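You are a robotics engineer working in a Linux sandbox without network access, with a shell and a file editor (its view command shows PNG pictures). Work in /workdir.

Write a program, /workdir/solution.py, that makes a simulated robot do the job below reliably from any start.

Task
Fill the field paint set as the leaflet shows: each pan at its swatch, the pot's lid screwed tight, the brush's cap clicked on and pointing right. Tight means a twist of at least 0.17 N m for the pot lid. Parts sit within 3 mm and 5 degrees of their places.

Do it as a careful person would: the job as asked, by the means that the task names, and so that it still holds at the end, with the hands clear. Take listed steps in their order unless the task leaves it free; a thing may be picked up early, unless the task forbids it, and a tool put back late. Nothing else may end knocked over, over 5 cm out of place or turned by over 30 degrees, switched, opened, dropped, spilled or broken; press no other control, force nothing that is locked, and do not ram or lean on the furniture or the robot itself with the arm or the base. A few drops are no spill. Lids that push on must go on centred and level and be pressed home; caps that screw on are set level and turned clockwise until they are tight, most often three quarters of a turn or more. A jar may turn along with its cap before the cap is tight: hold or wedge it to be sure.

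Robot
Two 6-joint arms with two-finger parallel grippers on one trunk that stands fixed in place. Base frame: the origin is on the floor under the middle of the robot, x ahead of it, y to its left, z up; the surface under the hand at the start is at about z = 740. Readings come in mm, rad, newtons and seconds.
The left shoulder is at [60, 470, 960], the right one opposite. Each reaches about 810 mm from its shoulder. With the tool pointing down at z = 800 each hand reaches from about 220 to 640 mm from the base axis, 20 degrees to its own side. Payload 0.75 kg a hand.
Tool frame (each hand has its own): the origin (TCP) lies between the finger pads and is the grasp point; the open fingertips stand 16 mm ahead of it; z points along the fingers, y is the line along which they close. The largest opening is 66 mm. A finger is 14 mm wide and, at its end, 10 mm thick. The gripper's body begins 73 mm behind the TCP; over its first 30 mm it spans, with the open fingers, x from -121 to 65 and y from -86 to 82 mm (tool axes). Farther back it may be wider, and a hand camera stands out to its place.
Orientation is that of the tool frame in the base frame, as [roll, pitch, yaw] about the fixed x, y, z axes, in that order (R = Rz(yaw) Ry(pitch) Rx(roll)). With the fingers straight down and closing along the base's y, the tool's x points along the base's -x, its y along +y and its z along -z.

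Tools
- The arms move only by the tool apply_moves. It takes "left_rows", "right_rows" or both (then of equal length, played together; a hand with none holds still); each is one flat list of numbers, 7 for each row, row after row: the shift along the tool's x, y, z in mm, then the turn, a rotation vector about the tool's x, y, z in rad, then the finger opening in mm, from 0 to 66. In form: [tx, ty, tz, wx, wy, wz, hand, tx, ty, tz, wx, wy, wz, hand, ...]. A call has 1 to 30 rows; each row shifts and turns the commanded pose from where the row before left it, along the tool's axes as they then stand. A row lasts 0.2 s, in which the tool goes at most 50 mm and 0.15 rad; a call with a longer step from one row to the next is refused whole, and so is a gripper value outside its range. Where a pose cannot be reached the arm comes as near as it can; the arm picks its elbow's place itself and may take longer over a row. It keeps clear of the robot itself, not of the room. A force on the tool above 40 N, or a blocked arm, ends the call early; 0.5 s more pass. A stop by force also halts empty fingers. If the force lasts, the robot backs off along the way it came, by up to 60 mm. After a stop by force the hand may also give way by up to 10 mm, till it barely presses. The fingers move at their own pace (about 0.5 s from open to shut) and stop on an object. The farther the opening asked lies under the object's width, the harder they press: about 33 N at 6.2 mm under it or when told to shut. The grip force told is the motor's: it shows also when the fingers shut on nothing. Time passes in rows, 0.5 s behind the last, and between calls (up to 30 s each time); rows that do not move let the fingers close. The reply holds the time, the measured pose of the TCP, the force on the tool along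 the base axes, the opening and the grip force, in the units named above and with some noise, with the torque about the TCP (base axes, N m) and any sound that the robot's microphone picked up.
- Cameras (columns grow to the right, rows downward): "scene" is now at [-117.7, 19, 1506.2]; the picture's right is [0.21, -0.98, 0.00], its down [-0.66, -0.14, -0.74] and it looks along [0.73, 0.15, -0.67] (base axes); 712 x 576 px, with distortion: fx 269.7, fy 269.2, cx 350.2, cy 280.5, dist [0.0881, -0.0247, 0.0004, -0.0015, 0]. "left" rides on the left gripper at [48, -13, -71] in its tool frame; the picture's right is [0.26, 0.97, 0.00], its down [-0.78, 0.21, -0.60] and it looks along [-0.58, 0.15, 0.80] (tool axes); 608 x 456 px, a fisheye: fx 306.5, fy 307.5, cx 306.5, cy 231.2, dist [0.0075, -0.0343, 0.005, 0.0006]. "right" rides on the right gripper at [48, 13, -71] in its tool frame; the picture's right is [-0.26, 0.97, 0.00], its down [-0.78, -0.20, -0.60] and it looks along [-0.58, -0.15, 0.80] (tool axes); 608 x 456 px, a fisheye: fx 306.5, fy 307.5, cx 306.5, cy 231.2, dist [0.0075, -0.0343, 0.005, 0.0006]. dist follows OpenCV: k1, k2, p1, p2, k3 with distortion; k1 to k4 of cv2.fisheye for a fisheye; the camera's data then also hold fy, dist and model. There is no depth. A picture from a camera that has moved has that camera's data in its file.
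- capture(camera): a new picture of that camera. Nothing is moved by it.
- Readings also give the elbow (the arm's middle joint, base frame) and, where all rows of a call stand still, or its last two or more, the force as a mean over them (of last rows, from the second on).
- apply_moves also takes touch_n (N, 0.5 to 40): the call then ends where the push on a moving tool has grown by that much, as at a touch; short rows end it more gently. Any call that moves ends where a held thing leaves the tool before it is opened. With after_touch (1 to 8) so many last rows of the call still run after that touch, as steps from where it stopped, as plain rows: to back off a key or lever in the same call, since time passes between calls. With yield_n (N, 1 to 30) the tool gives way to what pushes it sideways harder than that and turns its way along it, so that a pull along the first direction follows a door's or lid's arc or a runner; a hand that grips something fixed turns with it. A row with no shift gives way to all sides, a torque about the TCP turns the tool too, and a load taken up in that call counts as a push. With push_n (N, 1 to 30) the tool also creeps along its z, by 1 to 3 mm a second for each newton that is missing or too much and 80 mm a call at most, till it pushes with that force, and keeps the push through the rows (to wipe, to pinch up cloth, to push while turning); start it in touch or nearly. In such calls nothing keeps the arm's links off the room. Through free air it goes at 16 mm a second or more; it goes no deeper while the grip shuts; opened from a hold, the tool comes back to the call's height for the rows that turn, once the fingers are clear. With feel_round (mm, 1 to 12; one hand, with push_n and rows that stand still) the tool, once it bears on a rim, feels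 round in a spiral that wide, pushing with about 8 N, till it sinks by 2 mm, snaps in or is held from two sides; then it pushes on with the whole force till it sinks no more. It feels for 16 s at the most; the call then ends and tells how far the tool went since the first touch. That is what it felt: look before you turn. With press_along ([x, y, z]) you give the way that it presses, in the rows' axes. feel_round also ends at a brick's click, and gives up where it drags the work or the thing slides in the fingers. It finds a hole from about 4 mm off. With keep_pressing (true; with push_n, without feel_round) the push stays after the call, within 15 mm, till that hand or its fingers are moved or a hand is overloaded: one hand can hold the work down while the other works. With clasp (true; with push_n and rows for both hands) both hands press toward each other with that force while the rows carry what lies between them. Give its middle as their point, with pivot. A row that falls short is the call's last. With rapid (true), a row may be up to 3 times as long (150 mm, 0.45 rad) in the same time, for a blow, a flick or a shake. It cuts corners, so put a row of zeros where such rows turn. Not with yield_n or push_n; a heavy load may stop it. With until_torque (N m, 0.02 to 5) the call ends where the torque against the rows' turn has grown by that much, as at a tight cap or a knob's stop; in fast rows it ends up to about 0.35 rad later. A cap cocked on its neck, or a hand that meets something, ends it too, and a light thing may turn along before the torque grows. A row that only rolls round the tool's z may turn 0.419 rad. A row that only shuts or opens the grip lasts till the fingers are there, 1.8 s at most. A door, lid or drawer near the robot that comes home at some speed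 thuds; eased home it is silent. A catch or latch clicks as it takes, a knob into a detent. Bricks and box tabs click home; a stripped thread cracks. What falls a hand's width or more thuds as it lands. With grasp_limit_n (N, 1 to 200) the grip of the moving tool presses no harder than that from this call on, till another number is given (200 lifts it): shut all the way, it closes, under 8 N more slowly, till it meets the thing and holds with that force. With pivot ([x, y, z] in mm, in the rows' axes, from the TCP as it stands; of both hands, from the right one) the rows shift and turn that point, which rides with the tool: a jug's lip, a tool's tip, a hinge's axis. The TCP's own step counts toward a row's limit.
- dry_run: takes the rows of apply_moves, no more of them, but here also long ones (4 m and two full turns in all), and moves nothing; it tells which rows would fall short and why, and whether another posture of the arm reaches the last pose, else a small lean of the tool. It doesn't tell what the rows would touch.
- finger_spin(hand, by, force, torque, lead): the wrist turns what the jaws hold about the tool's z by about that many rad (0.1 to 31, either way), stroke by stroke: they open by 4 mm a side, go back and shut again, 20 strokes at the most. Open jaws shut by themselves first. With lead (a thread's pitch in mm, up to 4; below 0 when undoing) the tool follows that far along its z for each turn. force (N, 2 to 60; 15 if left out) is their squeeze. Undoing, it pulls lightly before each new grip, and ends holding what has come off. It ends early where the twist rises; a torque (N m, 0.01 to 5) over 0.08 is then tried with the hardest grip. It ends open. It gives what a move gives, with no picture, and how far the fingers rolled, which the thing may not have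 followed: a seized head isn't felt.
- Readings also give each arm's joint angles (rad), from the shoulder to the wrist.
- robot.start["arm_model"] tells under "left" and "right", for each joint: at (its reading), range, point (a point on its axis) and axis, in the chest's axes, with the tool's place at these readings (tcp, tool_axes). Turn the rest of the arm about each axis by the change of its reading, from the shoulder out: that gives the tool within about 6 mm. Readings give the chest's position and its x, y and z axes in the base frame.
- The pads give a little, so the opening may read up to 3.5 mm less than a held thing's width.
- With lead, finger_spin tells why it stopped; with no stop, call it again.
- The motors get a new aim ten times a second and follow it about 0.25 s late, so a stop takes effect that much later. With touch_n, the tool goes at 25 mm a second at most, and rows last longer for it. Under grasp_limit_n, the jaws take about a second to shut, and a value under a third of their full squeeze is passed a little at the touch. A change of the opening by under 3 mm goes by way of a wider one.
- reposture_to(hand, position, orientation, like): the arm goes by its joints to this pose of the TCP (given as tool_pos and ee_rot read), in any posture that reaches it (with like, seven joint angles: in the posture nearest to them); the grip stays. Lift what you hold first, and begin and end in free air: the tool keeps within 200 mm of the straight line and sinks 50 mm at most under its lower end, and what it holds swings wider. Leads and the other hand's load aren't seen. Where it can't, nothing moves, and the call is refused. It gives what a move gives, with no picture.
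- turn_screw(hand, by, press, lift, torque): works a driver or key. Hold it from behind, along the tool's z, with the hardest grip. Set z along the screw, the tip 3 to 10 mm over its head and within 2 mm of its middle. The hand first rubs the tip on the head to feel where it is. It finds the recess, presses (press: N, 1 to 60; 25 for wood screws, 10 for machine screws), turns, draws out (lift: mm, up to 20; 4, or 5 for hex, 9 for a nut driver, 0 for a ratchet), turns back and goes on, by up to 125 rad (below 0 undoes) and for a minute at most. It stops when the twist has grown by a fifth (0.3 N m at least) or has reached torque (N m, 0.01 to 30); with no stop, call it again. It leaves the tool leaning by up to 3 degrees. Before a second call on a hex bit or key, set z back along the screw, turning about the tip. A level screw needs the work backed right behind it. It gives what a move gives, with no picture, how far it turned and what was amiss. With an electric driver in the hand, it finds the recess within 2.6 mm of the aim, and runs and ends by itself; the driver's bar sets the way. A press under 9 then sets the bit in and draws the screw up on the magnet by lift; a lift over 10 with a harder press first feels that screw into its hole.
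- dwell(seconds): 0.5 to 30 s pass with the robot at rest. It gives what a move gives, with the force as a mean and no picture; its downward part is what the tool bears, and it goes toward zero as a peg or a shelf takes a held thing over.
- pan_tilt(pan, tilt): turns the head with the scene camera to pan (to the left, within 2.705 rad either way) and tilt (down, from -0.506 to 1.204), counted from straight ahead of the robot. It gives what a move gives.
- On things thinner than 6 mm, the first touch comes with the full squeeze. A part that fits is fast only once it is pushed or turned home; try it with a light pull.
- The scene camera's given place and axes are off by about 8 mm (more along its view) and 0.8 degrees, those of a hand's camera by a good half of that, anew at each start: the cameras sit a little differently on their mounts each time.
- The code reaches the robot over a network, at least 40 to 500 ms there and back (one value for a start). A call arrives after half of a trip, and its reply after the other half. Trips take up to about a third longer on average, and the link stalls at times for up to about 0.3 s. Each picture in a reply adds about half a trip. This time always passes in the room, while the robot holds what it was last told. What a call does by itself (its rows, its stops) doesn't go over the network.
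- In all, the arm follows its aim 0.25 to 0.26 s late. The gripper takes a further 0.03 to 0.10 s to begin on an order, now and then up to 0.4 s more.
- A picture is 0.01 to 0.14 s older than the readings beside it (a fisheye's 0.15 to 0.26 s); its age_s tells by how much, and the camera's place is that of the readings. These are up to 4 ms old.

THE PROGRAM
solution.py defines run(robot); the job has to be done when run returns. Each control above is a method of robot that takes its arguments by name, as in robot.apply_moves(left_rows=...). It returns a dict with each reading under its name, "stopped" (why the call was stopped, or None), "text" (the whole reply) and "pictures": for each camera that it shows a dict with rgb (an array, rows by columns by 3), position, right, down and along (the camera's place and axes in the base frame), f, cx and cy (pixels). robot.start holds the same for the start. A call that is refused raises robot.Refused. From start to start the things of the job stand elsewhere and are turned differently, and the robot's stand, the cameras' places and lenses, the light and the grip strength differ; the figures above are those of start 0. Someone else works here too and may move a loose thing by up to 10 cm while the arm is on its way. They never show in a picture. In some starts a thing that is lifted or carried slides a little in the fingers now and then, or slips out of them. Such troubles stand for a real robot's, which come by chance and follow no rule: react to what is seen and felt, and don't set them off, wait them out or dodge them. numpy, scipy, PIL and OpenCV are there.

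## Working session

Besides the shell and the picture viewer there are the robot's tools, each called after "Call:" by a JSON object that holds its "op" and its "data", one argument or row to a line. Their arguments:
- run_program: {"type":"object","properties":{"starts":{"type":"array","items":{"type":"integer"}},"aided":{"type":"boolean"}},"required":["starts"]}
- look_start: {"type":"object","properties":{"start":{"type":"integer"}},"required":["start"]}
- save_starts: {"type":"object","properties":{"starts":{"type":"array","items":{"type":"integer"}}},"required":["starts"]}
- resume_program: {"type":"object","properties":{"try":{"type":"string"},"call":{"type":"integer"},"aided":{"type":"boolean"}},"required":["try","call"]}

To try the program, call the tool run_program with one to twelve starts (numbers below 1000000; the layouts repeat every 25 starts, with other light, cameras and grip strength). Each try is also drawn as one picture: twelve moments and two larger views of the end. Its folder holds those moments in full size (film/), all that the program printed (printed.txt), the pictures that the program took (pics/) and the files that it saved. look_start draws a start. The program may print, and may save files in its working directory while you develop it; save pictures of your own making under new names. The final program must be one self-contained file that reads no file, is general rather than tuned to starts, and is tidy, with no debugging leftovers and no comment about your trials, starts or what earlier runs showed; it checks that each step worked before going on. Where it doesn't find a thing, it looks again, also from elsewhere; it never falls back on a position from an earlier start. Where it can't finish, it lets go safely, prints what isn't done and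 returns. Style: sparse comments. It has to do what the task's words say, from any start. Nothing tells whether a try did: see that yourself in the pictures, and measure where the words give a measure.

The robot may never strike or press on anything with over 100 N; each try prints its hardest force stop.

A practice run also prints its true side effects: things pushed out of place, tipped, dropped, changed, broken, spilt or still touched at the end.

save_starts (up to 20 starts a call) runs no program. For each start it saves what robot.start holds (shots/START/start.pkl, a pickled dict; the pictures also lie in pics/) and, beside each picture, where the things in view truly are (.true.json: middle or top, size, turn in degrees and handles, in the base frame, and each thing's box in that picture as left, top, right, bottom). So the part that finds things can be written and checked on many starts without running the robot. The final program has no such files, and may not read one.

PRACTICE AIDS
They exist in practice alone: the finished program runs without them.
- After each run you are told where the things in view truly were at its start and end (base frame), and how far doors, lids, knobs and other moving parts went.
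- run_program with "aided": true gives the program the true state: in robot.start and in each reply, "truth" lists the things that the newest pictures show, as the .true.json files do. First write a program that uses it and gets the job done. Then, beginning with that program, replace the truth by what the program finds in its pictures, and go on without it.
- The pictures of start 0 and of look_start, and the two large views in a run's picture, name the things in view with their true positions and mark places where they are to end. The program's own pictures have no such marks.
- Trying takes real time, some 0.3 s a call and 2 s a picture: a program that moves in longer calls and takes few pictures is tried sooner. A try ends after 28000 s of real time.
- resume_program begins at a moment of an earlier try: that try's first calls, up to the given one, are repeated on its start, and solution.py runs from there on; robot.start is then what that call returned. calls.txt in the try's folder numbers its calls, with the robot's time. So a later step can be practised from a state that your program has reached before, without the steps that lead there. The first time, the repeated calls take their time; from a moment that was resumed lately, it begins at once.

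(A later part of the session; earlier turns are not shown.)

```bash
cd /workdir/dev; cat src/f_scene.py
```

```text
# ---------------------------------------------------------------- what stands where, and what is in reach

PLAY = 9.0
HOVER = 40.0
HOPELESS = 90.0
# The robot's own stand, and how far the arms' controller keeps the hands from it.
STAND, STAND_MARGIN = (frame((0, 0, 402)), np.array([320, 600, 804]), False), 26.0
FINGER_POINTS = np.array([(x, side * y, -back) for back, side in product((0, 4, 9, 15, 22, 30, 40, 52, 66), (1, -1))
                          for x in (-max(7, 2.3 + 0.35 * back), 0, 7 + 0.22 * back)
                          for y in (0, max(10, 2 + 0.42 * back))])
FINGER_SIDES = np.array([(0, side / 2, 0) for _, side, _ in product(range(9), (1, -1), range(6))])
BODY_POINTS = np.vstack([grid_of(x=(-27, 25), y=np.linspace(-86, 86, 7), z=(-86, -120)),
                         grid_of(x=(45, 68), y=(-26, 0, 26), z=(-85, -105)),
                         grid_of(x=(-123, -92, -62), y=(-28, 28), z=(-109, -155))])[:, :3]


def hand_points(hands, openings):
    """Points all over the hand, for each of its poses and openings."""
    jaws = FINGER_POINTS + FINGER_SIDES * np.broadcast_to(openings, len(hands))[:, None, None]
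    points = np.concatenate([jaws, np.broadcast_to(BODY_POINTS, (len(hands), *BODY_POINTS.shape))], 1)
    return points @ hands[:, :3, :3].transpose(0, 2, 1) + hands[:, None, :3, 3]


def gaps(points, box):
    """How far points lie outside a box or an upright cylinder."""
    pose, size, is_round = box
    local = np.abs(carry(inv(pose), points))
    out = local - size / 2
    if is_round:
        out = np.stack([norm(local[..., :2], axis=-1) - size[0] / 2, out[..., 2]], -1)
    return norm(np.maximum(out, 0), axis=-1) + np.minimum(out.max(-1), 0)


class Scene:
    """What is known of the table, and the choice of grips and places that follows from it."""

    def __init__(self, arms):
        self.arms = arms
        self.pans = [Pan(colour) for colour in HUES]
        self.eraser, self.plate = Eraser(), Plate()
        self.pot, self.lid, self.brush, self.cap = Pot(), Lid(), Brush(), Cap()
        self.things = self.pans + [self.eraser, self.plate, self.pot, self.lid, self.brush, self.cap]
        self.base = self.mat = None
        self.fixtures, self.shunned = [], []

    def standing(self, *ignored):
        return [thing for thing in self.things
                if thing.pose is not None and thing.held is None and thing not in ignored]

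    def boxes(self, *ignored):
        base = [] if self.base is None else [(raised(self.base, -9), BASE_SIZE, False)]
        return base + self.fixtures + [thing.box for thing in self.standing(*ignored)]

    def covered(self, thing, pose):
        """Whether a pose for the eraser lies in the plate, whose wells look like it."""
        return thing is self.eraser and self.plate in self.standing() and gaps(pose[:3, 3], self.plate.box) < 4

    def join(self, part, whole):
        """From here on a part and its lid or cap are one thing, which stands in its place."""
        whole.pose, whole.last_seen, whole.placed = self.base @ whole.seat, part.last_seen, True
        at = self.things.index(part)
        self.things[at:at + 2] = [whole]
        return whole

    def move_base(self, pose):
        for thing in self.standing():
            if thing.placed:
                thing.pose = pose @ inv(self.base) @ thing.pose
        self.base = pose

    def note_furniture(self):
        """The mat lies at least under what stands level on it, the rests under the rods, the leaflet behind all."""
        level = [thing for thing in self.standing(self.plate, self.eraser)
                 if thing.box[0][2, 3] - thing.size[2] / 2 > MAT_Z - 4]
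        points = np.vstack([carry(self.base, corners(BASE_SIZE))] + [carry(thing.pose, thing.solid) for thing in level])
        self.mat = cv2.convexHull(points[:, :2].astype(np.float32))
        foot = max([points[:, 0].max()]
                   + [carry(thing.pose, thing.solid)[:, 0].max() - 15 for thing in self.standing()]) + 35
        leaflet = frame((foot, self.base[1, 3], TABLE_Z), turn((0, 12 * DEG, 0))) @ frame((50, 0, 160))
        self.fixtures.append((leaflet, np.array([100, 560, 320]), False))
        for rod, places in ((self.brush, (-26, 26)), (self.cap, (-21, 21))):
            if rod.pose is not None:
                self.fixtures += [(rod.pose @ frame((x, 0, -7)), np.array([6, 23, 14]), False) for x in places]

    def clearances(self, points, ignored=(), floor=MAT_Z):
        """For each set of points, its distance from each obstacle."""
        return np.stack([points[..., 2].min(-1) - floor, gaps(points, STAND).min(-1) - STAND_MARGIN]
                        + [gaps(points, box).min(-1) for box in self.boxes(*ignored)], -1)

    def effort(self, arm, hands, openings, ignored=(), floor=MAT_Z, margin=16):
        """A cost for each of these poses: it grows near the arm's limits, near things, and where a step has failed."""
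        cost = np.full(len(hands), np.inf)
        above = frame(UP * HOVER) @ hands
        stretch = np.maximum(arm.chain.stretch(hands), arm.chain.stretch(above))
        near = np.flatnonzero(stretch < arm.chain.reach - margin)
        if len(near):
            q = arm.postures(hands[near])
            q[np.isnan(arm.postures(above[near]))] = np.nan
            points = hand_points(hands[near], np.broadcast_to(openings, len(hands))[near])
            clear = self.clearances(points, ignored, floor)
            cost[near] = ((np.maximum(0, stretch[near] - arm.chain.reach + 45) / 15) ** 2 + (q[:, 5] / 2.2) ** 4
                          + (np.maximum(0, 0.7 - q[:, 4]) / 0.2) ** 2 + (slant(hands[near]) / 0.4) ** 2
                          + (10 * np.exp(-clear / 1.8) + 30 * np.maximum(0, -clear)).sum(-1))
        for pose in self.shunned:
            near = norm(hands[:, :2, 3] - pose[:2, 3], axis=1) < 30
            cost += 4 * near * (norm(rotvec(inv(pose) @ hands), axis=1) < 0.4)
        return np.nan_to_num(cost, nan=np.inf, posinf=np.inf)

    def grips(self, thing):
        """A thing's grips; on the base they are level, and so shallow that the fingertips stay above it."""
        grips = thing.grips()
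        if not on_base(self.base, thing.pose):
            return grips
        hands = flat(*thing.pose[:3, 3], yaw_of(thing.pose)) @ grips
        hands[:, 2, 3] += np.clip(-gaps(hand_points(hands, thing.spans(grips) + PLAY), self.boxes()[0]).min(-1), 0, 3)
        return inv(thing.pose) @ hands

    def taking(self, arm, thing, pose, grips):
        floor = min(MAT_Z, carry(pose, thing.solid)[:, 2].min()) - 2
        effort = self.effort(arm, pose @ grips, thing.spans(grips) + PLAY, [thing], floor)
        return effort + (thing.skew(grips) / 0.12) ** 2

    def seating(self, arm, thing, grips, from_here=False):
        """For each grip, the least cost of putting the thing in its place, and that place's turn and way."""
        choices = list(product(thing.turns, thing.ways(self)))
        stations = np.array([[self.base @ pose @ spin @ grips for pose in thing.stations(way)]
                             for spin, way in choices])
        openings = np.tile(thing.widths(grips) + thing.let_go, len(choices))
        costs = np.max([self.effort(arm, np.vstack(hands), openings, thing.meets(self), margin=9 if from_here else 20)
                        for hands in stations.swapaxes(0, 1)], 0)
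        if from_here:
            costs += 2 * arm.detour(np.vstack([self.base @ thing.waiting(way) @ spin @ grips for spin, way in choices]))
        else:
            costs += 6 * thing.misses[arm.side]
        costs = costs.reshape(len(choices), -1) + thing.awkwardness(grips)
        return costs.min(0), [choices[i] for i in costs.argmin(0)]

    def spare_places(self, thing):
        """Free spots on the mat."""
        low, high = self.mat.min((0, 1)), self.mat.max((0, 1))
        spots = grid_of(x=np.arange(low[0], high[0], 24), y=np.arange(low[1], high[1], 24),
                        z=[MAT_Z + thing.size[2] / 2])[:, :3]
        radius = norm(thing.solid[:, :2], axis=1).max()
        inside = np.array([cv2.pointPolygonTest(self.mat, spot[:2], True) for spot in spots]) > min(radius, 20) - 5
        free = self.clearances(spots[:, None], [thing], 0).min(-1) > min(radius, 48) + 7
        return spots[inside & free]

    def stopover(self, thing, first, grips, costs, second):
        """The best place for one arm to set a thing down and another to take it from: cost, first grip and place."""
        others = thing.grips()
        seat = self.seating(second, thing, others)[0]
        others, seat = others[np.argsort(seat)[:14]], np.sort(seat)[:14]
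        spots = self.spare_places(thing)
        far = sum(np.maximum(0, norm((spots - arm.chain.shoulder)[:, :2], axis=1) - 500) ** 2
                  for arm in (first, second))
        best = np.inf, None, None
        for spot in spots[np.argsort(far + norm(spots - self.base[:3, 3], axis=1))[:5]]:
            for yaw in np.arange(0, thing.period or 0.1, np.pi / 8):
                rest = flat(*spot, yaw)
                if self.clearances(carry(rest, thing.hull)[None], [thing], 0).min() < 6:
                    continue
                onward = (self.taking(second, thing, rest, others) + seat).min()
                if onward + costs.min() < best[0]:
                    turned = np.vstack(thing.turns[:, None] @ grips)
                    there = self.taking(first, thing, rest, turned).reshape(-1, len(grips))
                    cost = there.min(0) + costs
                    if cost.min() + onward < best[0]:
                        i = cost.argmin()
                        best = cost[i] + onward, grips[i], rest @ thing.turns[there[:, i].argmin()]
        return best

    def plan(self, thing):
        """The cost, arm and grip of taking a thing, and where to set it down first if one move will not do."""
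        grips = self.grips(thing)
        take = {arm: self.taking(arm, thing, thing.pose, grips) + arm.detour(raised(thing.pose, HOVER) @ grips)
                for arm in self.arms}
        seat = {arm: self.seating(arm, thing, grips)[0] for arm in self.arms}
        best = min(((costs.min(), arm, grips[costs.argmin()], None)
                    for arm in self.arms for costs in [take[arm] + seat[arm]]),
                   key=lambda option: option[0])
        for first, second in product(self.arms, repeat=2):
            bother = 7 + 2 * (first is not second)
            if take[first].min() + seat[second].min() + bother < min(best[0], HOPELESS):
                few = np.argsort(take[first])[:14]
                cost, grip, rest = self.stopover(thing, first, grips[few], take[first][few], second)
                if cost + bother < best[0]:
                    best = cost + bother, first, grip, rest
        return best
```

```bash
cd /workdir/dev; sed -n 1,380p src/g_job.py
```

```text
# ---------------------------------------------------------------- the job

SPOTS = grid_of(x=range(240, 661, 30), y=range(-420, 481, 30), z=[MAT_Z + 10])[:, :3]
MIDDLE = np.array([400.0, 0, MAT_Z])
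# Swing, lean and roll in degrees, and distance, of the views from which an arm is calibrated.
SURVEY = [(0, 0, 0, 260), (50, 10, 10, 210), (-50, 15, -10, 210), (0, 25, 0, 170), (20, -5, -15, 190)]
INSET = 2.2
SQUEEZE = 14.0
TIGHT = 0.215
SIDE_GRIP = frame((14, 0, -6), pointing(0, np.pi / 2))
STANDOFF = frame((0, 0, -100))


class Job:
    def __init__(self, robot):
        self.arms = [Arm(robot, side) for side in ('left', 'right')]
        self.scene = Scene(self.arms)
        self.sightings, self.searches, self.goal = [], -1, None

    # moving

    def move(self, arm, *poses, **options):
        self.goal = poses[-1]
        arm.go(*poses, **options)
        if arm.stopped:
            raise Trouble(f'the {arm.side} arm was stopped: {arm.stopped}')
        if arm.load and not arm.holding:
            raise Trouble(f'the {arm.load.name} slipped from the hand')

    def way_to(self, arm, goal):
        """Up, across at the least height at which hand and load are clear, and down."""
        start, best = arm.pose, (-np.inf, [])
        for height in max(start[2, 3], goal[2, 3]) + np.arange(0, 121, 15):
            up, over = (raised(pose, height - pose[2, 3]) for pose in (start, goal))
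            q = arm.postures(up)[0] if height > start[2, 3] + 1 else arm.q + arm.offset
            if np.isnan(q).any() or not arm.reaches(over):
                continue
            hands = arm.chain.pose(arm.path(q, over, 12))
            points = [hand_points(hands, max(arm.width, arm.opening))]
            if arm.load:
                points.append(np.array([carry(hand @ arm.load.held, arm.load.hull) for hand in hands]))
            clear = min(12, self.scene.clearances(np.hstack(points).reshape(-1, 3)).min())
            if clear > best[0] + 1:
                best = clear, [pose for pose, end in ((up, start), (over, goal)) if pose[2, 3] > end[2, 3] + 4]
            if clear == 12:
                break
        return best[1] + [goal]

    def travel(self, arm, goal, alone=True):
        if alone:
            self.park(self.other(arm))
        self.move(arm, *self.way_to(arm, goal), pace=24 if arm.load else 36, rest=2)

    def other(self, arm):
        return self.arms[arm is self.arms[0]]

    def park(self, arm):
        if not alike(arm.pose, arm.home, 40, 0.3):
            self.move(arm, *self.way_to(arm, arm.home), rest=0)

    def aim(self, arm, pose, sideways, upward=3.0):
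        """Comes down to a pose, and again if it is missed by more than is allowed."""
        for attempt in range(5):
            self.move(arm, *[raised(pose, 6)] * (attempt > 0), pose, pace=8)
            miss = (arm.pose[:3, 3] - pose[:3, 3]) / (1 + 0.1 * attempt)
            say('    aim', arm.pose[:3, 3] - pose[:3, 3], rotvec(arm.pose @ inv(pose)) / DEG)  #dev
            if norm(miss[:2]) < sideways and abs(miss[2]) < upward:
                break

    # looking

    def look(self, arm):
        view = arm.look()
        if arm.load:
            self.see_load(view)
        return view

    def lookouts(self, arms, near, earlier=()):
        """Views of the table, outward from a point, till all of it has been shown."""
        self.searches += 1
        swing, spots, last = (0, 40 * DEG, -40 * DEG)[self.searches % 3], SPOTS, None
        for view in earlier:
            spots = spots[~view.shows(spots)]
        while len(spots):
            gain = (norm(spots[:, None] - spots, axis=2) < 100).sum(1)
            worth = np.array([np.log(gain) - norm(spots - near, axis=1) / 150 + 0.7 * (arm is last)
                              - np.maximum(0, -spots[:, 1] * arm.outward / 40) for arm in arms])
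            which, best = np.unravel_index(worth.argmax(), worth.shape)
            if gain.max() < 5:
                return
            last, spot = arms[which], spots[best]
            spots = spots[norm(spots - spot, axis=1) > 45]
            pose = last.viewpoint(spot, 230, swing)
            if pose is not None:
                self.travel(last, pose)
                view = self.look(last)
                spots = spots[~view.shows(spots)] if len(spots) else spots
                yield view

    def calibrate(self, arm, album):
        """Learns how the arm and its camera truly stand from several views of the base, which go into the album."""
        views = []
        for swing, lean, roll, distance in SURVEY:
            point = self.scene.base[:3, 3] + (0, 20 * arm.outward, 0)
            pose = arm.viewpoint(point, distance, swing * arm.outward * DEG, lean * DEG, roll * arm.outward * DEG)
            if pose is not None:
                self.travel(arm, pose)
                views.append(arm.look())
        if len(views) < 3 or not arm.find_fingers(views):
            return False
        album += views
        fits = [(view, find_base(view, self.scene.base)) for view in (arm.view(v.picture, v.q, v.width) for v in views)]
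        fresh = [(arm, view.q, inv(view.pose) @ fit.pose) for view, fit in fits if fit]
        self.sightings += fresh
        if len(fresh) < 3:
            return False
        calibrate(self.arms, self.sightings)
        say('calib', len(fresh), arm.offset / DEG)  #dev
        self.scene.base = arm.chain.pose(fresh[-1][1] + arm.offset) @ arm.mount @ fresh[-1][2]
        return True

    def set_up(self):
        scene, views = self.scene, []
        for arm in self.arms:
            for _ in range(3):
                if scene.base is None:
                    self.seek_base([arm])
                if self.calibrate(arm, views):
                    break
                scene.base = None
            else:
                raise Trouble(f'the {arm.side} arm could not be calibrated')
        views = [view.arm.view(view.picture, view.q, view.width) for view in views]
        for view in chain(views, self.lookouts(self.arms, MIDDLE, views)):
            self.notice(view, [thing for thing in scene.things if thing.seen_from > 220])
            say('missing', [t.name for t in scene.things if t.pose is None])  #dev
            if all(thing.pose is not None for thing in scene.things):
                break
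        scene.note_furniture()

    def see_base(self, view):
        scene = self.scene
        guess = None if scene.base is None else flat(*scene.base[:2, 3], BASE_Z, yaw_of(scene.base))
        fit = find_base(view, guess, [thing for thing in scene.standing() if thing.placed])
        if fit:
            say('    base', fit.pose[:3, 3], yaw_of(fit.pose) / DEG, tilt_of(fit.pose) / DEG, float(fit.share), fit.support)  #dev
            scene.move_base(fit.pose)
        return fit is not None

    def seek_base(self, arms):
        near = MIDDLE if self.scene.base is None else self.scene.base[:3, 3]
        if not any(self.see_base(view) for view in self.lookouts(arms, near)):
            raise Trouble('the base was not found')

    def notice(self, view, things):
        """Looks for loose things; a nearer sighting, or a plain one elsewhere, replaces the last."""
        scene = self.scene
        for thing in sorted(things, key=lambda thing: thing is scene.eraser):
            fit = None if thing.placed else thing.find(view, scene.base)
            if fit and not scene.covered(thing, fit.pose):
                elsewhere = thing.pose is not None and apart(fit.pose, thing.pose) > 25
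                nearer = norm(view.eye - fit.pose[:3, 3]) < thing.seen_from
                if fit.share > min(0.9, thing.share) if elsewhere else nearer:
                    thing.update(fit, view)
        if scene.eraser in scene.standing() and scene.covered(scene.eraser, scene.eraser.pose):
            scene.eraser.lose()

    def spot(self, view, thing):
        """Finds a thing where it was, or else anywhere in the picture."""
        fit = thing.settle(view, thing.pose, self.scene.base, thing.pose[2, 3] - thing.size[2] / 2)
        say('    spot', thing.name, fit.pose[:3, 3], yaw_of(fit.pose) / DEG, tilt_of(fit.pose) / DEG, float(fit.share), float(fit.seen))  #dev
        if thing.accepts(view, fit) or fit.share > 0.85 and fit.seen > 0.7 and alike(fit.pose, thing.pose, 8, np.pi):
            thing.update(fit, view)
        else:
            thing.lose()
            self.notice(view, [thing])

    def seek(self, thing):
        say('  seek', thing.name)  #dev
        for view in self.lookouts(self.arms, MIDDLE if thing.last_seen is None else thing.last_seen):
            self.see_base(view)
            self.notice(view, [thing])
            if thing.pose is not None:
                return
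        raise Trouble(f'the {thing.name} was not found')

    def see_load(self, view, *guesses):
        """Finds how the hand holds its load, and blanks the load out of the view."""
        thing = view.arm.load
        fit = max((thing.fit_in_hand(view, held) for held in guesses or [thing.held]), key=lambda fit: fit.quality)
        step = inv(view.hand) @ fit.pose @ inv(thing.held)  #dev
        say('    held', step[:3, 3], rotvec(step) / DEG, float(fit.share), float(fit.seen), view.call)  #dev
        note('held', name=thing.name, pose=fit.pose, prior=view.hand @ thing.held)  #dev
        if fit.share < 0.55:
            raise Trouble(f'the {thing.name} was not made out in the hand')
        thing.held = inv(view.hand) @ fit.pose
        view.free = view.without([carry(fit.pose, thing.solid)], 4)

    def sits(self, view, thing):
        """Whether the picture shows the thing in its place."""
        seat = self.scene.base @ thing.seat
        fits = [thing.fit(view, seat @ outcome, thing.leeway, (5, 4, 3, 2, 2)) for outcome in thing.outcomes()]
        fit = max(fits, key=lambda fit: fit.quality + 0.04 * thing.fits_in(inv(seat) @ fit.pose))
        off = inv(seat) @ fit.pose
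        say('  sits', thing.name, off[:3, 3], rotvec(off) / DEG, float(fit.share), float(fit.seen), view.call)  #dev
        note('sits', name=thing.name, pose=fit.pose, prior=seat)  #dev
        thing.pose, thing.last_seen = fit.pose, fit.pose[:3, 3]
        thing.placed = fit.share > thing.clarity and fit.seen > 0.4 and thing.fits_in(off)
        return thing.placed

    # handling

    def hover_over(self, thing):
        """Brings a hand over a thing, till a look from there changes nothing in the plan."""
        scene, looked = self.scene, None
        for _ in range(6):
            if thing.pose is None:
                self.seek(thing)
            if thing is scene.cap and not thing.mouth_seen:
                self.find_mouth()
            cost, arm, grip, rest = scene.plan(thing)
            if cost > HOPELESS:
                thing.lose()
                raise Trouble(f'no way was found to bring the {thing.name} to its place')
            say('  plan', thing.name, arm.side, cost, 'lean', slant(grip) / DEG, 'skew', thing.skew(grip), rest if rest is None else rest[:2, 3])  #dev
            hover = raised(thing.pose @ grip, HOVER)
            if arm is looked and alike(arm.pose, hover, 14, 0.17):
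                return arm, grip, rest
            arm.opening = OPEN
            self.travel(arm, hover)
            view = arm.look()
            if on_base(scene.base, thing.pose):
                self.see_base(view)
            self.spot(view, thing)
            self.notice(view, [other for other in scene.pans if other is not thing])
            looked = None if thing.pose is None else arm
        raise Trouble(f'the {thing.name} was not seen at rest')

    def take(self, arm, thing, grip):
        goal, width = thing.pose @ grip, thing.widths(grip)
        arm.opening = min(OPEN, thing.spans(grip) + PLAY)
        self.move(arm, raised(goal, thing.size[2] - thing.bite + 8), pace=14, rest=0)
        self.move(arm, goal, pace=6, touching=True)
        if arm.pose[2, 3] < goal[2, 3] + 5 and (apart(arm.pose, goal) > 2 or abs(arm.pose[2, 3] - goal[2, 3]) > 1.3):
            self.move(arm, raised(goal, 6), pace=8, rest=0)
            self.aim(arm, goal, 2, 1.3)
        say('    at grip', (inv(goal) @ arm.pose)[:3, 3], arm.pose[2, 3] - goal[2, 3], arm.force)  #dev
        if arm.pose[2, 3] > goal[2, 3] + 3:
            raise Trouble(f'the fingers did not get down beside the {thing.name}')
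        arm.grip(width - SQUEEZE)
        say('    width', arm.width, float(width))  #dev
        if not width - thing.give < arm.width < thing.spans(grip) + 2:
            raise Trouble(f'the fingers did not close on the {thing.name}')
        found = inv(arm.pose) @ thing.pose
        arm.load, thing.held, thing.placed = thing, thing.squared(found), False
        if thing is self.scene.cap and in_groove(self.scene.base, thing.pose):
            self.move(arm, shifted(arm.pose, self.scene.base[:3, :3] @ (32, 0, 1)), pace=4, touching=True)
        self.move(arm, raised(arm.pose, 25), pace=12, rest=2)
        self.see_load(arm.look(), thing.held, *[found] * int(thing.skew(grip) > 0.1))

    def release(self, arm):
        """Opens the fingers a little, lifts them clear and opens them wide."""
        thing, arm.load = arm.load, None
        opening = thing.widths(inv(thing.held)) + thing.let_go
        thing.pose, thing.held = arm.pose @ thing.held, None
        arm.grip(max(opening, arm.width + thing.let_go))
        self.move(arm, raised(arm.pose, thing.size[2] - thing.bite + 8), pace=10, rest=0)
        arm.opening = OPEN
        self.move(arm, raised(arm.pose, 20), rest=2)

    def set_down(self, arm, rest=None):
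        thing = arm.load
        grip = inv(thing.held)
        if rest is None or self.scene.taking(arm, thing, rest, grip[None])[0] > 30:
            rest = min((self.scene.stopover(thing, arm, grip[None], np.zeros(1), second)
                        for second in self.arms), key=lambda o: o[0])[2]
        if rest is None:
            rest = thing.pose
        say('  set down', thing.name, rest[:3, 3], yaw_of(rest) / DEG)  #dev
        self.travel(arm, raised(rest @ grip, HOVER))
        self.move(arm, raised(rest @ grip, 3), pace=10)
        self.move(arm, raised(rest @ grip, -0.5), pace=3, touching=True)
        self.release(arm)
        thing.pose = rest
        self.spot(arm.look(), thing)

    def line_up(self, arm):
        """Brings the load over its place, till a look from there changes nothing. Gives its way in, or None."""
        scene, thing, looked = self.scene, arm.load, False
        for _ in range(5):
            costs, choices = scene.seating(arm, thing, inv(thing.held)[None], from_here=True)
            if costs[0] > HOPELESS / 2:
                break
            thing.turned, way = choices[0]
            hover = self.hand_for(thing, thing.waiting(way))
            if looked and alike(arm.pose, hover, 10, 0.15):
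                return way
            self.travel(arm, hover)
            looked = self.see_base(self.look(arm))
            if not looked:
                self.seek_base([arm])
        return None

    def hand_for(self, thing, pose):
        """The hand's pose that gives its load this pose in the base."""
        return self.scene.base @ pose @ thing.turned @ inv(thing.held)

    def load_pose(self, arm):
        return inv(self.scene.base) @ arm.pose @ arm.load.held @ inv(arm.load.turned)

    def headroom(self, hand, opening):
        """How far the hand's lowest point is above the base's top."""
        return carry(inv(self.scene.base), hand_points(hand[None], opening)[0])[:, 2].min()

    def insert(self, arm, way):
        """Dips a corner of the load into its hollow, slides that against the walls and lets go."""
        thing = arm.load
        self.aim(arm, self.hand_for(thing, thing.tipped(way, INSET, -2)), 1.5)
        home, inward = carry(thing.tipped(way, 0, DEPTH), thing.corner(way)), np.r_[way, -1]

        def goal(pose, beyond):
            hand = self.hand_for(thing, pose)
            hand = raised(hand, max(0, 1 - self.headroom(hand, arm.width)))
            return shifted(hand, self.scene.base[:3, :3] @ (beyond * inward))

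        def dip(pose, beyond, pace):
            """Presses on beyond a pose. Gives what the corner then lacks toward the two walls and the floor."""
            self.move(arm, goal(pose, beyond), pace=pace, touching=True)
            say('    dip', (home - carry(self.load_pose(arm), thing.corner(way))) * inward, arm.force, self.headroom(arm.pose, arm.width))  #dev
            return (home - carry(self.load_pose(arm), thing.corner(way))) * inward

        for press in (0, 2):
            if dip(thing.tipped(way, INSET, 3.5), UP * press, 3)[2] < 2.6:
                break
        slid = thing.tipped(way, 0, 4.3)
        # A shoulder that turns back against its friction would lift the corner out.
        for deeper in (0, 1.5, 3):
            beyond = np.array([1.2, 1.2, press / 2 + deeper])
            if not arm.raises_shoulder(goal(slid, beyond)):
                break
        say('    deeper', deeper)  #dev
        for _ in range(3):
            lack = dip(slid, beyond, 1.5)
            more = np.clip(lack + (0.4, 0.4, -np.clip(lack[:2].max(), 1.2, 2.2)), 0, (2, 2, 1.5))
            if more.max() < 0.3:
                break
            beyond += more
        if (lack < (1.7, 1.7, 2.8)).all():
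            self.release(arm)
        else:
            self.move(arm, raised(arm.pose, 15), pace=10)

    def lay(self, arm, way):
        """Lets the brush roll into its groove from just above it."""
        thing = arm.load
        hand = self.hand_for(thing, thing.arrival(way))
        lowest = self.headroom(hand, arm.width)
        self.aim(arm, raised(hand, 3 - lowest), 1.2)
        self.move(arm, raised(hand, 0.5 - lowest), pace=2, touching=True)
        say('    lay', self.load_pose(arm)[:3, 3], rotvec(self.load_pose(arm)) / DEG)  #dev
        self.release(arm)

    def cover(self, arm, way):
        """Sets the lid level on the pot's neck; where it bears on the rim it is drawn to the middle."""
        lid = arm.load
        on_neck = lid.arrival(way)
        self.aim(arm, self.hand_for(lid, raised(on_neck, 7)), 1.0, 2.0)
        shift = np.array([0, 0, 0.5])
        for _ in range(4):
            self.move(arm, self.hand_for(lid, shifted(on_neck, shift)), pace=2, touching=True)
            miss = self.load_pose(arm)[:3, 3] - on_neck[:3, 3]
            say('    cover', miss, arm.force, self.tru(arm, 'pot'))  #dev
            if miss[2] < 2.3:
                self.release(arm)
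                return
            shift[:2] -= 1.5 * unit(miss[:2])
        self.move(arm, raised(arm.pose, 15), pace=10)
```

```bash
cd /workdir/dev; sed -n 380,720p src/g_job.py
```

```text
    def slide_on(self, arm, way):
        """Dips the cap's mouth into the groove ahead of the bristles and slides it over them."""
        cap, trim = arm.load, np.zeros(3)
        self.aim(arm, self.hand_for(cap, raised(cap.dipped(cap.slide[0]), 8)), 1.2)
        for gap in cap.slide:
            self.move(arm, self.hand_for(cap, shifted(cap.dipped(gap), trim)), pace=3, touching=True)
            miss = carry(self.load_pose(arm) - cap.dipped(gap), cap.mouth)
            say('    slide', gap, miss, trim, self.tru(arm, 'brush', 'base'))  #dev
            if norm(miss[1:]) > 3.5:
                self.move(arm, shifted(arm.pose, self.scene.base[:3, :3] @ (cap.slide[0] - gap, 0, 1)), pace=4, rest=0)
                self.move(arm, raised(arm.pose, 15), pace=10)
                return
            trim = np.clip(trim - miss * (0, 0.6, 0.7), -4, 4)
        self.release(arm)
        say('    slid', self.tru(arm, 'brush', 'base'))  #dev
        cap.placed = True

    def tru(self, arm, *names):  #dev
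        T = arm.reply.get('truth') or []; T = T['things'] if isinstance(T, dict) else T  #dev
        return ' | '.join(f"{t['name'].split()[-1]} {t['centre']} y{t['yaw']:.0f} t{t['tilt']}" for t in T if any(n in t['name'] for n in names))  #dev

    def inspect(self, arm, *things):
        """Looks from where the hand is for the base, and for the things in their places."""
        view = arm.look()
        view.free, free = view.without([carry(thing.pose, thing.solid) for thing in things], 4), view.free
        found = self.see_base(view)
        view.free = free
        return all([self.sits(view, thing) for thing in things]) and found

    def over_lid(self, arm):
        """Looks at the lid from above with the wrist wound back. Gives the pose that grips it."""
        lid = self.scene.lid

        def grip():
            return arm.wound_back(flat(*lid.pose[:3, 3]) @ lid.grip(0))

        arm.opening = OPEN
        for _ in range(3):
            self.travel(arm, raised(grip(), 30))
            if self.inspect(arm, lid) and apart(arm.pose, grip()) < 10:
                return grip()
        raise Trouble('the lid was not seen on the pot')

    def heard(self, arm):  #dev
        return arm.reply.get('heard', '')  #dev

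    def run_down(self):
        """Turns the lid down its thread stroke by stroke, pressing the pot lightly into its hollow."""
        scene, lid = self.scene, self.scene.lid
        arm = min(self.arms, key=lambda arm: scene.seating(arm, lid, lid.grip(0)[None])[0][0])
        met = False
        for _ in range(5):
            grip = self.over_lid(arm)
            height = carry(inv(scene.base @ lid.seat), lid.pose[:3, 3])[2]
            say('   height', height)  #dev
            if height < 0.7 + met:
                lid.fast = True
                return
            arm.opening = lid.size[0] + PLAY
            self.move(arm, raised(grip, 12), pace=12, rest=0)
            self.aim(arm, grip, 1.2, 1.3)
            arm.grip(lid.size[0] - SQUEEZE)
            if not arm.holding:
                raise Trouble('the fingers did not close on the lid')
            arm.roll(0, 1, rest=4, push_n=10, keep_pressing=True)
            arm.roll(2 * WRIST_TURN, 0.2, until_torque=0.1, push_n=10)
            say('    twist', arm.force, arm.moment, self.tru(arm, 'pot'))  #dev
            met = bool(arm.stopped)
            if met and 'torque' not in arm.stopped:
                raise Trouble(f'the {arm.side} arm was stopped: {arm.stopped}')
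            self.move(arm, arm.pose, touching=True)
            arm.grip(lid.size[0] + PLAY)
            self.move(arm, raised(arm.pose, 20), pace=10, rest=0)

    def meeting(self, arm, holder):
        """The pose, aslant, in which one hand can hold the pot's side while the other turns the lid."""
        poses = np.array([frame((x, y, z), turn(UP * (aside - 90 * holder.outward) * DEG) @ turn((0, 45 * DEG, 0)))
                          for x, y, z, aside in product((350, 410, 470), range(-80, 81, 40), (830, 860), (-15, 0, 15))])
        costs = sum(self.scene.effort(who, poses @ grip, OPEN)
                    for who, grip in ((holder, SIDE_GRIP), (holder, SIDE_GRIP @ STANDOFF), (arm, arm.load.grip(0))))
        say('  meeting', poses[costs.argmin()][:3, 3], costs.min())  #dev
        return poses[costs.argmin()]

    def tighten(self, arm):
        """The other hand holds the pot's body while this one twists the lid tight."""
        pot, holder = arm.load, self.other(arm)
        meeting = self.meeting(arm, holder)
        starts = np.array([meeting @ flat(0, 0, 0, heading * DEG) @ pot.grip(0) for heading in (120, 90, 60, 30)])
        self.travel(arm, starts[np.nanargmax(arm.room_to_roll(starts))])
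        self.look(arm)
        grip = frame((arm.pose @ pot.held)[:3, 3], meeting[:3, :3]) @ SIDE_GRIP
        holder.opening = OPEN
        self.travel(holder, grip @ STANDOFF, alone=False)
        try:
            self.move(holder, grip @ frame((0, 0, -42)), pace=16, rest=0)
            self.move(holder, grip, pace=8)
            holder.grip(pot.size[0] - SQUEEZE)
            say('    holder', (inv(grip) @ holder.pose)[:3, 3], holder.width, holder.force, self.tru(holder, 'pot'))  #dev
            if not pot.size[0] - Pot.give < holder.width < pot.size[0] + 1:
                raise Trouble('the fingers did not close on the pot')
            twists = [0.0]
            while len(twists) < 16 and not pot.fast:
                arm.roll(0.14, 0.08, rest=2)
                twists.append(-arm.pose[:3, 2] @ arm.moment)
                say('    wring', twists[-1], arm.reply[arm.side + '_gripper_force'], arm.reply[holder.side + '_gripper_force'], arm.reply[holder.side + '_gripper_width'], self.tru(arm, 'pot'), self.heard(arm))  #dev
                if arm.stopped:
                    raise Trouble(f'the {arm.side} arm was stopped: {arm.stopped}')
                pot.fast = np.mean(twists[-2:]) > TIGHT
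        finally:
            holder.grip(OPEN)
            holder.go(grip @ STANDOFF, pace=16)

    def hold_base(self, arm):
        """Presses the base onto the mat with shut fingers, behind the groove's closed end."""
        scene = self.scene
        holds = np.array([frame((x, GROOVE_Y + 2, 0), pointing(heading, lean))
                          for x, heading, lean in product((-98, -80), np.arange(16) * np.pi / 8, (0, 10 * DEG))])
        crowding = np.exp((hand_points(holds, 0)[..., 0].max(1) + 25) / 8)
        hold = scene.base @ holds[(scene.effort(arm, raised(scene.base, 12) @ holds, 0) + crowding).argmin()]
        arm.opening = 0.0
        self.travel(arm, raised(hold, 30))
        self.move(arm, raised(hold, 4), pace=8, rest=0)
        self.move(arm, raised(hold, -9), pace=3, touching=True)
        say('    hold', carry(inv(scene.base), arm.pose[:3, 3]), arm.force, self.tru(arm, 'base'))  #dev
        if abs(self.headroom(arm.pose, 0)) > 4:
            raise Trouble('the base could not be held')

    def click_on(self):
        """One hand holds the base while the other pushes the cap along the groove till it snaps."""
        scene, cap = self.scene, self.scene.cap

        def behind(x, y=0.0, z=0.0):
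            """Shut fingers just above the base and behind the cap, when that is x from its place."""
            return scene.base @ cap.seat @ frame((cap.size[0] / 2 + 7 + x, y, z + 1), pointing(np.pi, 10 * DEG))

        stroke = np.array([behind(40, 0, 20), behind(-15, 0, 20)])
        arm = min(self.arms, key=lambda arm: scene.effort(arm, stroke, 0).sum())
        holder = self.other(arm)
        self.hold_base(holder)
        arm.opening = OPEN
        self.travel(arm, behind(-10, 0, 60), alone=False)
        self.inspect(arm, scene.brush, cap)
        if not (scene.brush.placed and cap.placed):
            raise Trouble('the cap was not seen in line with the brush')
        gap = carry(inv(scene.base @ cap.seat), cap.pose[:3, 3])[0]
        arm.opening = 0.0
        self.move(arm, behind(gap + 9, 0, 40), behind(gap + 9, 0, 15), pace=10, rest=0)
        self.aim(arm, behind(gap + 9), 1.5, 1.0)
        trim, arm.sounds = np.zeros(2), ''
        for x in [x for x in (16, 8) if x < gap + 9] + list(range(3, -24, -2)):
            self.move(arm, behind(x, *trim), pace=3, touching=True)
            off = (arm.pose - behind(0))[:3, 3] @ scene.base[:3, :3]
            say('    push', x, off, trim, arm.force @ scene.base[:3, :3], self.tru(arm, 'brush', 'base'), arm.sounds)  #dev
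            trim = np.clip(trim - 0.6 * off[1:], -6, 6)
            if 'snap' in arm.sounds or norm(arm.force) > 31:
                break
        self.move(arm, behind(off[0] + 12), behind(off[0] + 20, 0, 35), pace=8, rest=0)
        cap.fast = 'snap' in arm.sounds
        self.move(holder, raised(holder.pose, 30), pace=10)
        arm.opening = holder.opening = OPEN
        if not cap.fast:
            raise Trouble('the cap did not snap on')

    def look_closely(self, point, angles):
        """A near view of a point, by the arm and from the heading and lean that come easiest."""
        options = []
        for arm in self.arms:
            poses = np.array([arm.facing(point, distance, pointing(*angle))
                              for angle, distance in product(angles, (135, 150))])
            costs = self.scene.effort(arm, poses, OPEN) + arm.detour(poses) + [0, 0.5] * len(angles)
            options.append((costs.min(), arm, poses[costs.argmin()]))
        cost, arm, pose = min(options, key=lambda option: option[0])
        if cost > HOPELESS:
            raise Trouble(f'no hand can look closely at {point.round()}')
        arm.opening = OPEN
        self.travel(arm, pose)
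        return arm.look()

    def find_mouth(self):
        """Looks at the cap along its length to tell its mouth from its shut end."""
        cap = self.scene.cap
        for _ in range(3):
            if cap.pose is None:
                self.seek(cap)
            headings = [yaw_of(cap.pose) + end + aside for end, aside in product((0, np.pi), (0, -0.3, 0.3))]
            view = self.look_closely(cap.pose[:3, 3], [(heading, 30 * DEG) for heading in headings])
            self.spot(view, cap)
            toward = None if cap.pose is None else unit(carry(inv(cap.pose), view.eye))[0]
            if toward is not None and abs(toward) > 0.5:
                if cap.shows_mouth(view, np.sign(toward)) == (toward > 0):
                    cap.pose = cap.pose @ flat(0, 0, 0, np.pi)
                cap.mouth_seen = True
                return
        raise Trouble("the cap's mouth was not made out")

    def bring(self, thing):
        """One go at a thing: it ends in its place, or lies where it is easier to take."""
        scene = self.scene
        arm, grip, rest = self.hover_over(thing)
        self.take(arm, thing, grip)
        if isinstance(thing, ShutPot) and not thing.fast:
            self.tighten(arm)
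        put = {scene.lid: self.cover, scene.brush: self.lay, scene.cap: self.slide_on}.get(thing, self.insert)
        for _ in range(3 * (rest is None and (thing is not scene.cap or scene.brush.placed))):
            way = self.line_up(arm)
            if way is None:
                thing.misses[arm.side] += 1
                break
            put(arm, way)
            if not arm.load:
                if not thing.placed:
                    self.inspect(arm, thing)
                return
        self.set_down(arm, rest)

    def recover(self):
        """Frees both hands and lifts them clear."""
        for arm in self.arms:
            thing = arm.load
            if thing and arm.holding:
                try:
                    self.move(arm, raised(arm.pose, 20), pace=10)
                    self.set_down(arm)
                except Trouble as trouble:
                    print(trouble)
            if arm.load:
                thing.last_seen, arm.load = arm.pose[:3, 3], None
                thing.lose()
            if arm.pose[2, 3] < BASE_Z + 50:
                if arm.width > 3:
                    arm.grip(arm.width + 6)
                arm.go(raised(arm.pose, 35), pace=12)
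            arm.opening = OPEN

    def work_on(self, thing):
        """The next step toward a thing's place; a brush that has left its own is first freed of the cap."""
        scene = self.scene
        fasten = {scene.lid: self.run_down, scene.cap: self.click_on}.get(thing)
        if thing in (scene.brush, scene.cap) and not scene.brush.placed:
            capped = scene.cap in scene.standing() and in_groove(scene.base, scene.cap.pose)
            self.bring(scene.cap if capped else scene.brush)
        elif thing.placed and fasten:
            fasten()
        else:
            self.bring(thing)

    def place(self, thing):
        for _ in range(8):
            if thing.done:
                break
            say('==', thing.name)  #dev
            try:
                self.work_on(thing)
            except Trouble as trouble:
                say('  TROUBLE', trouble)  #dev
                thing.trouble = trouble
                self.scene.shunned.append(self.goal)
                self.recover()
        self.scene.shunned.clear()
        return thing.done

    def fill(self):
        """Puts in, in the leaflet's order, whatever is not yet in."""
        scene = self.scene
        for thing in scene.pans + [scene.eraser, scene.plate]:
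            self.place(thing)
        if self.place(scene.pot) and scene.lid in scene.things and self.place(scene.lid):
            scene.pot = scene.join(scene.pot, ShutPot())
            self.place(scene.pot)
        if self.place(scene.brush) and scene.cap in scene.things and self.place(scene.cap):
            scene.brush = scene.join(scene.brush, CappedBrush())

    def check(self):
        """Looks the set over from near by; what is not seen in its place from any of three sides counts as out."""
        scene = self.scene
        doubtful = [thing for thing in scene.things if thing.placed]
        while doubtful:
            thing = doubtful[0]
            for heading in (0, 55, -55):
                group = [other.pose[:3, 3] for other in doubtful
                         if apart(other.pose, thing.pose) < (10 if heading else 75)]
                angles = [((heading + aside) * DEG, lean * DEG)
                          for aside, lean in product((0, 20, -20), (0, 12, 24, 36))]
                view = self.look_closely(np.mean(group, 0), angles)
                if self.see_base(view):
                    doubtful = [other for other in doubtful if not self.confirms(view, other)]
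                else:
                    self.seek_base([view.arm])
                if thing not in doubtful:
                    break
            else:
                thing.placed = False
                doubtful.remove(thing)

    def confirms(self, view, thing):
        free, pose = view.free, thing.pose
        if norm(view.eye - pose[:3, 3]) > 168:
            return False
        tall = [other for other in self.scene.standing(thing) if other.size[2] > 20 and apart(other.pose, pose) > 10]
        view.free = view.without([carry(other.pose, other.solid) for other in tall])
        sits = self.sits(view, thing)
        view.free, thing.placed, thing.pose = free, True, thing.pose if sits else pose
        return sits

    def withdraw(self):
        self.recover()
        for arm in self.arms:
            try:
                self.park(arm)
            except Trouble as trouble:
                print(trouble)


def run(robot):
    job = Job(robot)
    try:
        job.set_up()
        for _ in range(3):
            job.fill()
            if any(thing.placed for thing in job.scene.things):
                job.check()
            if all(thing.done for thing in job.scene.things):
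                break
    except Trouble as trouble:
        print(trouble)
    job.withdraw()
    undone = [thing for thing in job.scene.things if not thing.done]
    for thing in undone:
        state = thing.fastening if thing.placed else 'in its place'
        print(f'Not done: the {thing.name} is not {state}.', thing.trouble or '')
    if not undone:
        print('The paint set is filled.')
```

```bash
cd /workdir/dev; sed -n 300,560p src/e_things.py
```

```text
        smooth = np.log(cv2.GaussianBlur(view.image, (0, 0), 1.0) + 8)
        slope = norm([cv2.Sobel(smooth, -1, *order, scale=1 / 8) for order in ((1, 0), (0, 1))], axis=(0, 3))
        grey, found = np.ptp(smooth, axis=-1) < 0.4, []
        for limit in (0.012, 0.018, 0.027, 0.04, 0.06):
            for guess in oblongs(view, grey & (slope < limit), self.size):
                if view.covers(guess[:3, 3]) and all(apart(guess, other) > 3 for other in found):
                    found.append(guess)
        return found

    def looks_right(self, view, pose):
        _, saturation, value = colours_at(view, pose, x=(-6, 0, 6), y=(-11, -4, 4, 11), z=[7])
        colours = [np.log(sample(view.image, view.project(carry(pose, ring(0, 0, 7, radius)[:, :3]))) + 8)
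                   for radius in (7, 30)]
        blueness = [np.median(colour[:, 2] - colour[:, 1]) for colour in colours]
        return np.median(saturation) < 0.28 and value.std() < 0.07 * value.mean() and blueness[0] > blueness[1] + 0.035


class Plate(Thing):
    name, size = 'mixing plate', np.array([85.0, 48.0, 14.0])
    tilts = [(0.15, 0), (-0.15, 0), (0, 0.15), (0, -0.15)]
    headings, skews, rise = (0, np.pi), SKEWS[1:3], 4.0
    marks = np.vstack([rectangle(0, 0, 7, 79.1, 42.3, BRIGHTER, trim=5)]
                      + [line((x + 1.4 * side, -21 * side, 3.9), (x + 1.4 * side, 21 * side, 3.9), DARKER, trim=3)
                         for x in (-14, 14) for side in (1, -1)])
    shell = (corners((76.5, 39.5, 0))[::2, None] + drum((5.7, 3), (-5.7, 2.1))[::3]).reshape(-1, 3)
    feature = staticmethod(ridges)

    def edges(self, eye):
        return np.vstack([self.marks, outline(self.shell, eye, 1.3, step=3)])

    @staticmethod
    def pattern(x, y):
        whole = (abs(x) < 44) & (abs(y) < 25.5)
        return contrast(whole & ((abs(x) > 38) | (abs(y) > 19.5) | (abs(abs(x) - 14) < 3)), whole)


class Pot(Thing):
    name, size, period = 'pot', np.array([42.0, 42.0, 40.0]), 0
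    least, bite, rise, give, headings = 0.66, 18.0, 4.5, 6.5, np.arange(16) * np.pi / 8
    mouth = ring(0, 0, 20, 16.45, BRIGHTER)
    solid = drum((-20, 21), (8, 21), (20, 18.4))
    shell = drum((-18.6, 19.6), (7.6, 19.6), (18.6, 16.95))
    feature = staticmethod(ridges)

    def edges(self, eye):
        return np.vstack([self.mouth, outline(self.shell, eye, 1.4, step=2.5)])

    @staticmethod
    def pattern(x, y):
        return contrast(abs(np.hypot(x, y) - 17.5) < 2.5, np.hypot(x, y) < 24)


class Lid(Thing):
    name, size, period, faint = 'lid', np.array([44.5, 44.5, 12.0]), 0, 5.0
    bite, clarity, headings, fastening = 4.0, 0.62, Pot.headings, 'screwed on'
    floors = Thing.floors + (BASE_Z + 29,)
    seat, leeway = flat(*HOLLOWS['pot'][:2], 31), (1, 1, 1, 0.02, 0.02, 0.04)
    solid = drum((-6, 22.25), (3.5, 22.25), (6, 19.75))

    def ways(self, scene):
        return WAYS[:1]

    def arrival(self, way):
        return raised(self.seat, 5)

    def outcomes(self):
        return [frame(UP * height) for height in (0, 2.5, 5)]

    def fits_in(self, off):
        return -2 < off[2, 3] < 7.5 and norm(off[:2, 3]) < 3 and tilt_of(off) < 5 * DEG

    def meets(self, scene):
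        return [self, scene.pot]

    def awkwardness(self, grips):
        return (slant(grips) / 0.04) ** 2

    def edges(self, eye):
        return outline(self.solid, eye, 0, (1, 0, -0.6))

    @staticmethod
    def feature(plan):
        return -plan.max(-1)

    @staticmethod
    def pattern(x, y):
        return contrast(np.hypot(x, y) < 21, np.hypot(x, y) < 31)

    def looks_right(self, view, pose):
        _, saturation, value = colours_at(view, pose, x=(-11, 0, 11), y=(-11, 0, 11), z=[6])
        return np.median(saturation) < 0.4 and value.max() < 0.55 * view.brightness and value.std() < 0.03


class ShutPot(Thing):
    """The pot with the lid run down on it; it is held by the lid."""
    name, size, period, faint, clarity = 'pot', Pot.size, 0, Lid.faint, Lid.clarity
    bite, rise, headings, leans, fastening = 34.0, Pot.rise, Pot.headings, [0], 'screwed tight'
    lid, top = Lid(), frame((0, 0, 16))
    solid = np.vstack([Pot.solid, carry(top, Lid.solid)])
    feature, pattern = staticmethod(Lid.feature), staticmethod(Lid.pattern)

    def grip(self, lean):
        return self.top @ self.lid.grip(lean)

    def widths(self, grips):
        return self.lid.widths(grips)

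    def edges(self, eye):
        lid = self.lid.edges(eye - self.top[:3, 3]) + np.r_[self.top[:3, 3], np.zeros(6)]
        body = outline(np.vstack([Pot.shell, 0.94 * self.solid]), eye, 1.4)
        return lid if self.held is None else np.vstack([lid, body[body[:, 2] < 5]])

    def looks_right(self, view, pose):
        return self.lid.looks_right(view, pose @ self.top)


class Rod(Thing):
    period, flat_top = 2 * np.pi, False
    floors = (MAT_Z + 8, MAT_Z, TABLE_Z, BASE_Z - DEPTH, BASE_Z)
    let_go, leeway = 4.0, (2, 0.4, 0.25, 0.02, 0.02, 0.02)
    turns = np.array([frame(rotation=turn((roll * DEG, 0, 0))) for roll in (0, -8, 8, -16, 16)])

    def grips(self):
        return np.array([frame((x, 0, 6.5 * abs(np.sin(lean)) - 3), pointing(heading, lean))
                         for x, heading, lean in product(self.holds, (0, np.pi), self.leans)])

    def ways(self, scene):
        return WAYS[:1]

    @staticmethod
    def tube_edges(solid, eye, change):
        """The ends count thrice, as they tell how far off it is."""
        edges = outline(solid, eye, 0, change, step=1.8)
        return np.repeat(edges, 1 + 2 * (np.abs(edges[:, 3]) < 0.7), 0)


class Brush(Rod):
    """Its pose is that of the handle's middle, with x toward the bristles."""
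    name, size, likeness, clarity = 'brush', np.array([70.0, 12.0, 12.0]), 2 * np.pi, 0.6
    seat, holds, tint = flat(GROOVE_END + 35, GROOVE_Y, 6 - DEPTH), (0, 7, 13), (0.5, 0, -0.5)
    handle = drum((-35, 4.1), (-33.3, 5.7), (34.4, 5.7), (35, 5.1), axis=0)
    head = drum((36, 4), (48, 4), (62, 2.75), (68, 2.75), (81, 0.8), axis=0)
    solid = np.vstack([handle, head])

    def arrival(self, way):
        return shifted(self.seat, (4, 0, 7))

    def outcomes(self):
        return [frame((x, 0, 0)) for x in np.arange(-5, 11, 2.5)]

    def fits_in(self, off):
        return -3.5 < off[0, 3] < 9 and abs(off[1, 3]) < 2.2 and off[2, 3] < 1.5 and tilt_of(off) < 5 * DEG

    def edges(self, eye):
        handle, head = self.tube_edges(self.handle, eye, self.tint), outline(self.head, eye)
        behind_head = (handle[:, 0] > 34) & (eye[0] > 45)
        return np.vstack([handle[~behind_head], head[(head[:, 0] > 42) & (head[:, 0] < 70)]])

    @staticmethod
    def head_contrast(view, pose):
        """How far the strip where the head should be stands out from both its sides; middling if it is hidden."""
        pixels = view.project(carry(pose, grid_of(x=range(40, 68, 3), y=(-8, -2, 0, 2, 8))[:, :3]))
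        shades = np.log(sample(view.image, pixels) + 8).reshape(5, -1, 3)
        free = sample(view.free, pixels, cv2.INTER_NEAREST).reshape(5, -1).all(0)
        steps = np.minimum(*(norm(shades[1:4] - side, axis=2) for side in shades[::4])).max(0)
        return np.median(steps[free]) if free.sum() > 2 else 0.33

    def settle(self, view, guess, base, likely):
        fit = super().settle(view, guess, base, likely)
        back = fit.pose @ flat(0, 0, 0, np.pi)
        if self.head_contrast(view, back) > self.head_contrast(view, fit.pose):
            return super().settle(view, back, base, likely)
        return fit

    @staticmethod
    def feature(plan):
        return np.clip(plan[..., 2] - plan[..., 0], 0.15, 0.5)

    @staticmethod
    def pattern(x, y):
        return contrast((abs(x) < 35) & (abs(y) < 5.5), (abs(x) < 41) & (abs(y) < 12))

    def looks_right(self, view, pose):
        hue, saturation, _ = colours_at(view, pose, x=range(-30, 31, 5), y=(-3, 0, 3))
        return ((abs(hue - 220) < 35) & (saturation > 0.15)).reshape(3, -1).any(0).mean() > 0.8


class Cap(Rod):
    """Its x runs from the mouth to the shut end."""
    name, size = 'cap', np.array([54.0, 12.0, 12.0])
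    seat, holds, fastening = shifted(Brush.seat, (62, 0, 0)), (0, 20), 'clicked on'
    mouth, slide = np.array([-27.0, 0, 0]), (56, 56, 50, 42, 34, 26)
    tint, clarity, mouth_seen = (-0.35, 0, 0.65), 0.45, False
    solid = drum((-27.05, 5.62), (25, 5.62), (26.4, 4.9), (27.05, 3.4), axis=0)

    def dipped(self, gap):
        """Its pose in the base, gap short of its place, with the mouth in the groove and the shut end raised."""
        return self.seat @ frame(self.mouth + (gap, 0, -0.5), turn((0, -5 * DEG, 0))) @ frame(-self.mouth)

    def stations(self, way):
        return [self.dipped(self.slide[0]), self.dipped(self.slide[-1]), self.waiting(way)]

    def waiting(self, way):
        return shifted(self.seat, (-40, 0, 45))

    def outcomes(self):
        return [frame((x, 0, 0)) for x in range(0, 37, 3)]

    def fits_in(self, off):
        return -3 < off[0, 3] < 38 and norm(off[1:3, 3]) < 3 and tilt_of(off) < 6 * DEG

    def meets(self, scene):
        return [self, scene.brush]

    def lose(self):
        super().lose()
        self.mouth_seen = False

    def shows_mouth(self, view, end):
        """Whether the end at +1 or -1 along x is dark and uneven, as the opening is."""
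        face = colours_at(view, self.pose, x=[27 * end], y=np.linspace(-3, 3, 9), z=np.linspace(-2.5, 2.5, 9))[2]
        tube = colours_at(view, self.pose, x=range(-20, 21, 5), y=(-4, -2, 0, 2, 4), z=[4])[2]
        dark, bright = np.percentile(face, (10, 90))
        say('mouth', float(dark ** 2 / bright / np.median(tube)))  #dev
        return dark ** 2 < 0.37 * bright * np.median(tube)

    def edges(self, eye):
        return self.tube_edges(self.solid, eye, self.tint)

    @staticmethod
    def feature(plan):
        return np.clip(plan[..., 1] - plan[..., 2], 0.5, 1.0)

    @staticmethod
    def pattern(x, y):
        return contrast((abs(x) < 26) & (abs(y) < 5.5), (abs(x) < 33) & (abs(y) < 12))

    def looks_right(self, view, pose):
        hue, saturation, _ = colours_at(view, pose, x=range(-21, 22, 3), y=(-3, 0, 3))
        return ((abs(hue - 45) < 15) & (saturation > 0.45)).reshape(3, -1).any(0).mean() > 0.8


class CappedBrush(Brush):
    """The brush with its cap clicked on."""
    top = frame((62, 0, 0))
    solid = np.vstack([Brush.handle, carry(top, Cap.solid)])

    def arrival(self, way):
        return shifted(self.seat, (2, 0, 7))

    def edges(self, eye):
        edges = self.tube_edges(self.solid, eye, Brush.tint)
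        edges[edges[:, 0] > 35, 6:] = Cap.tint
        return edges
```

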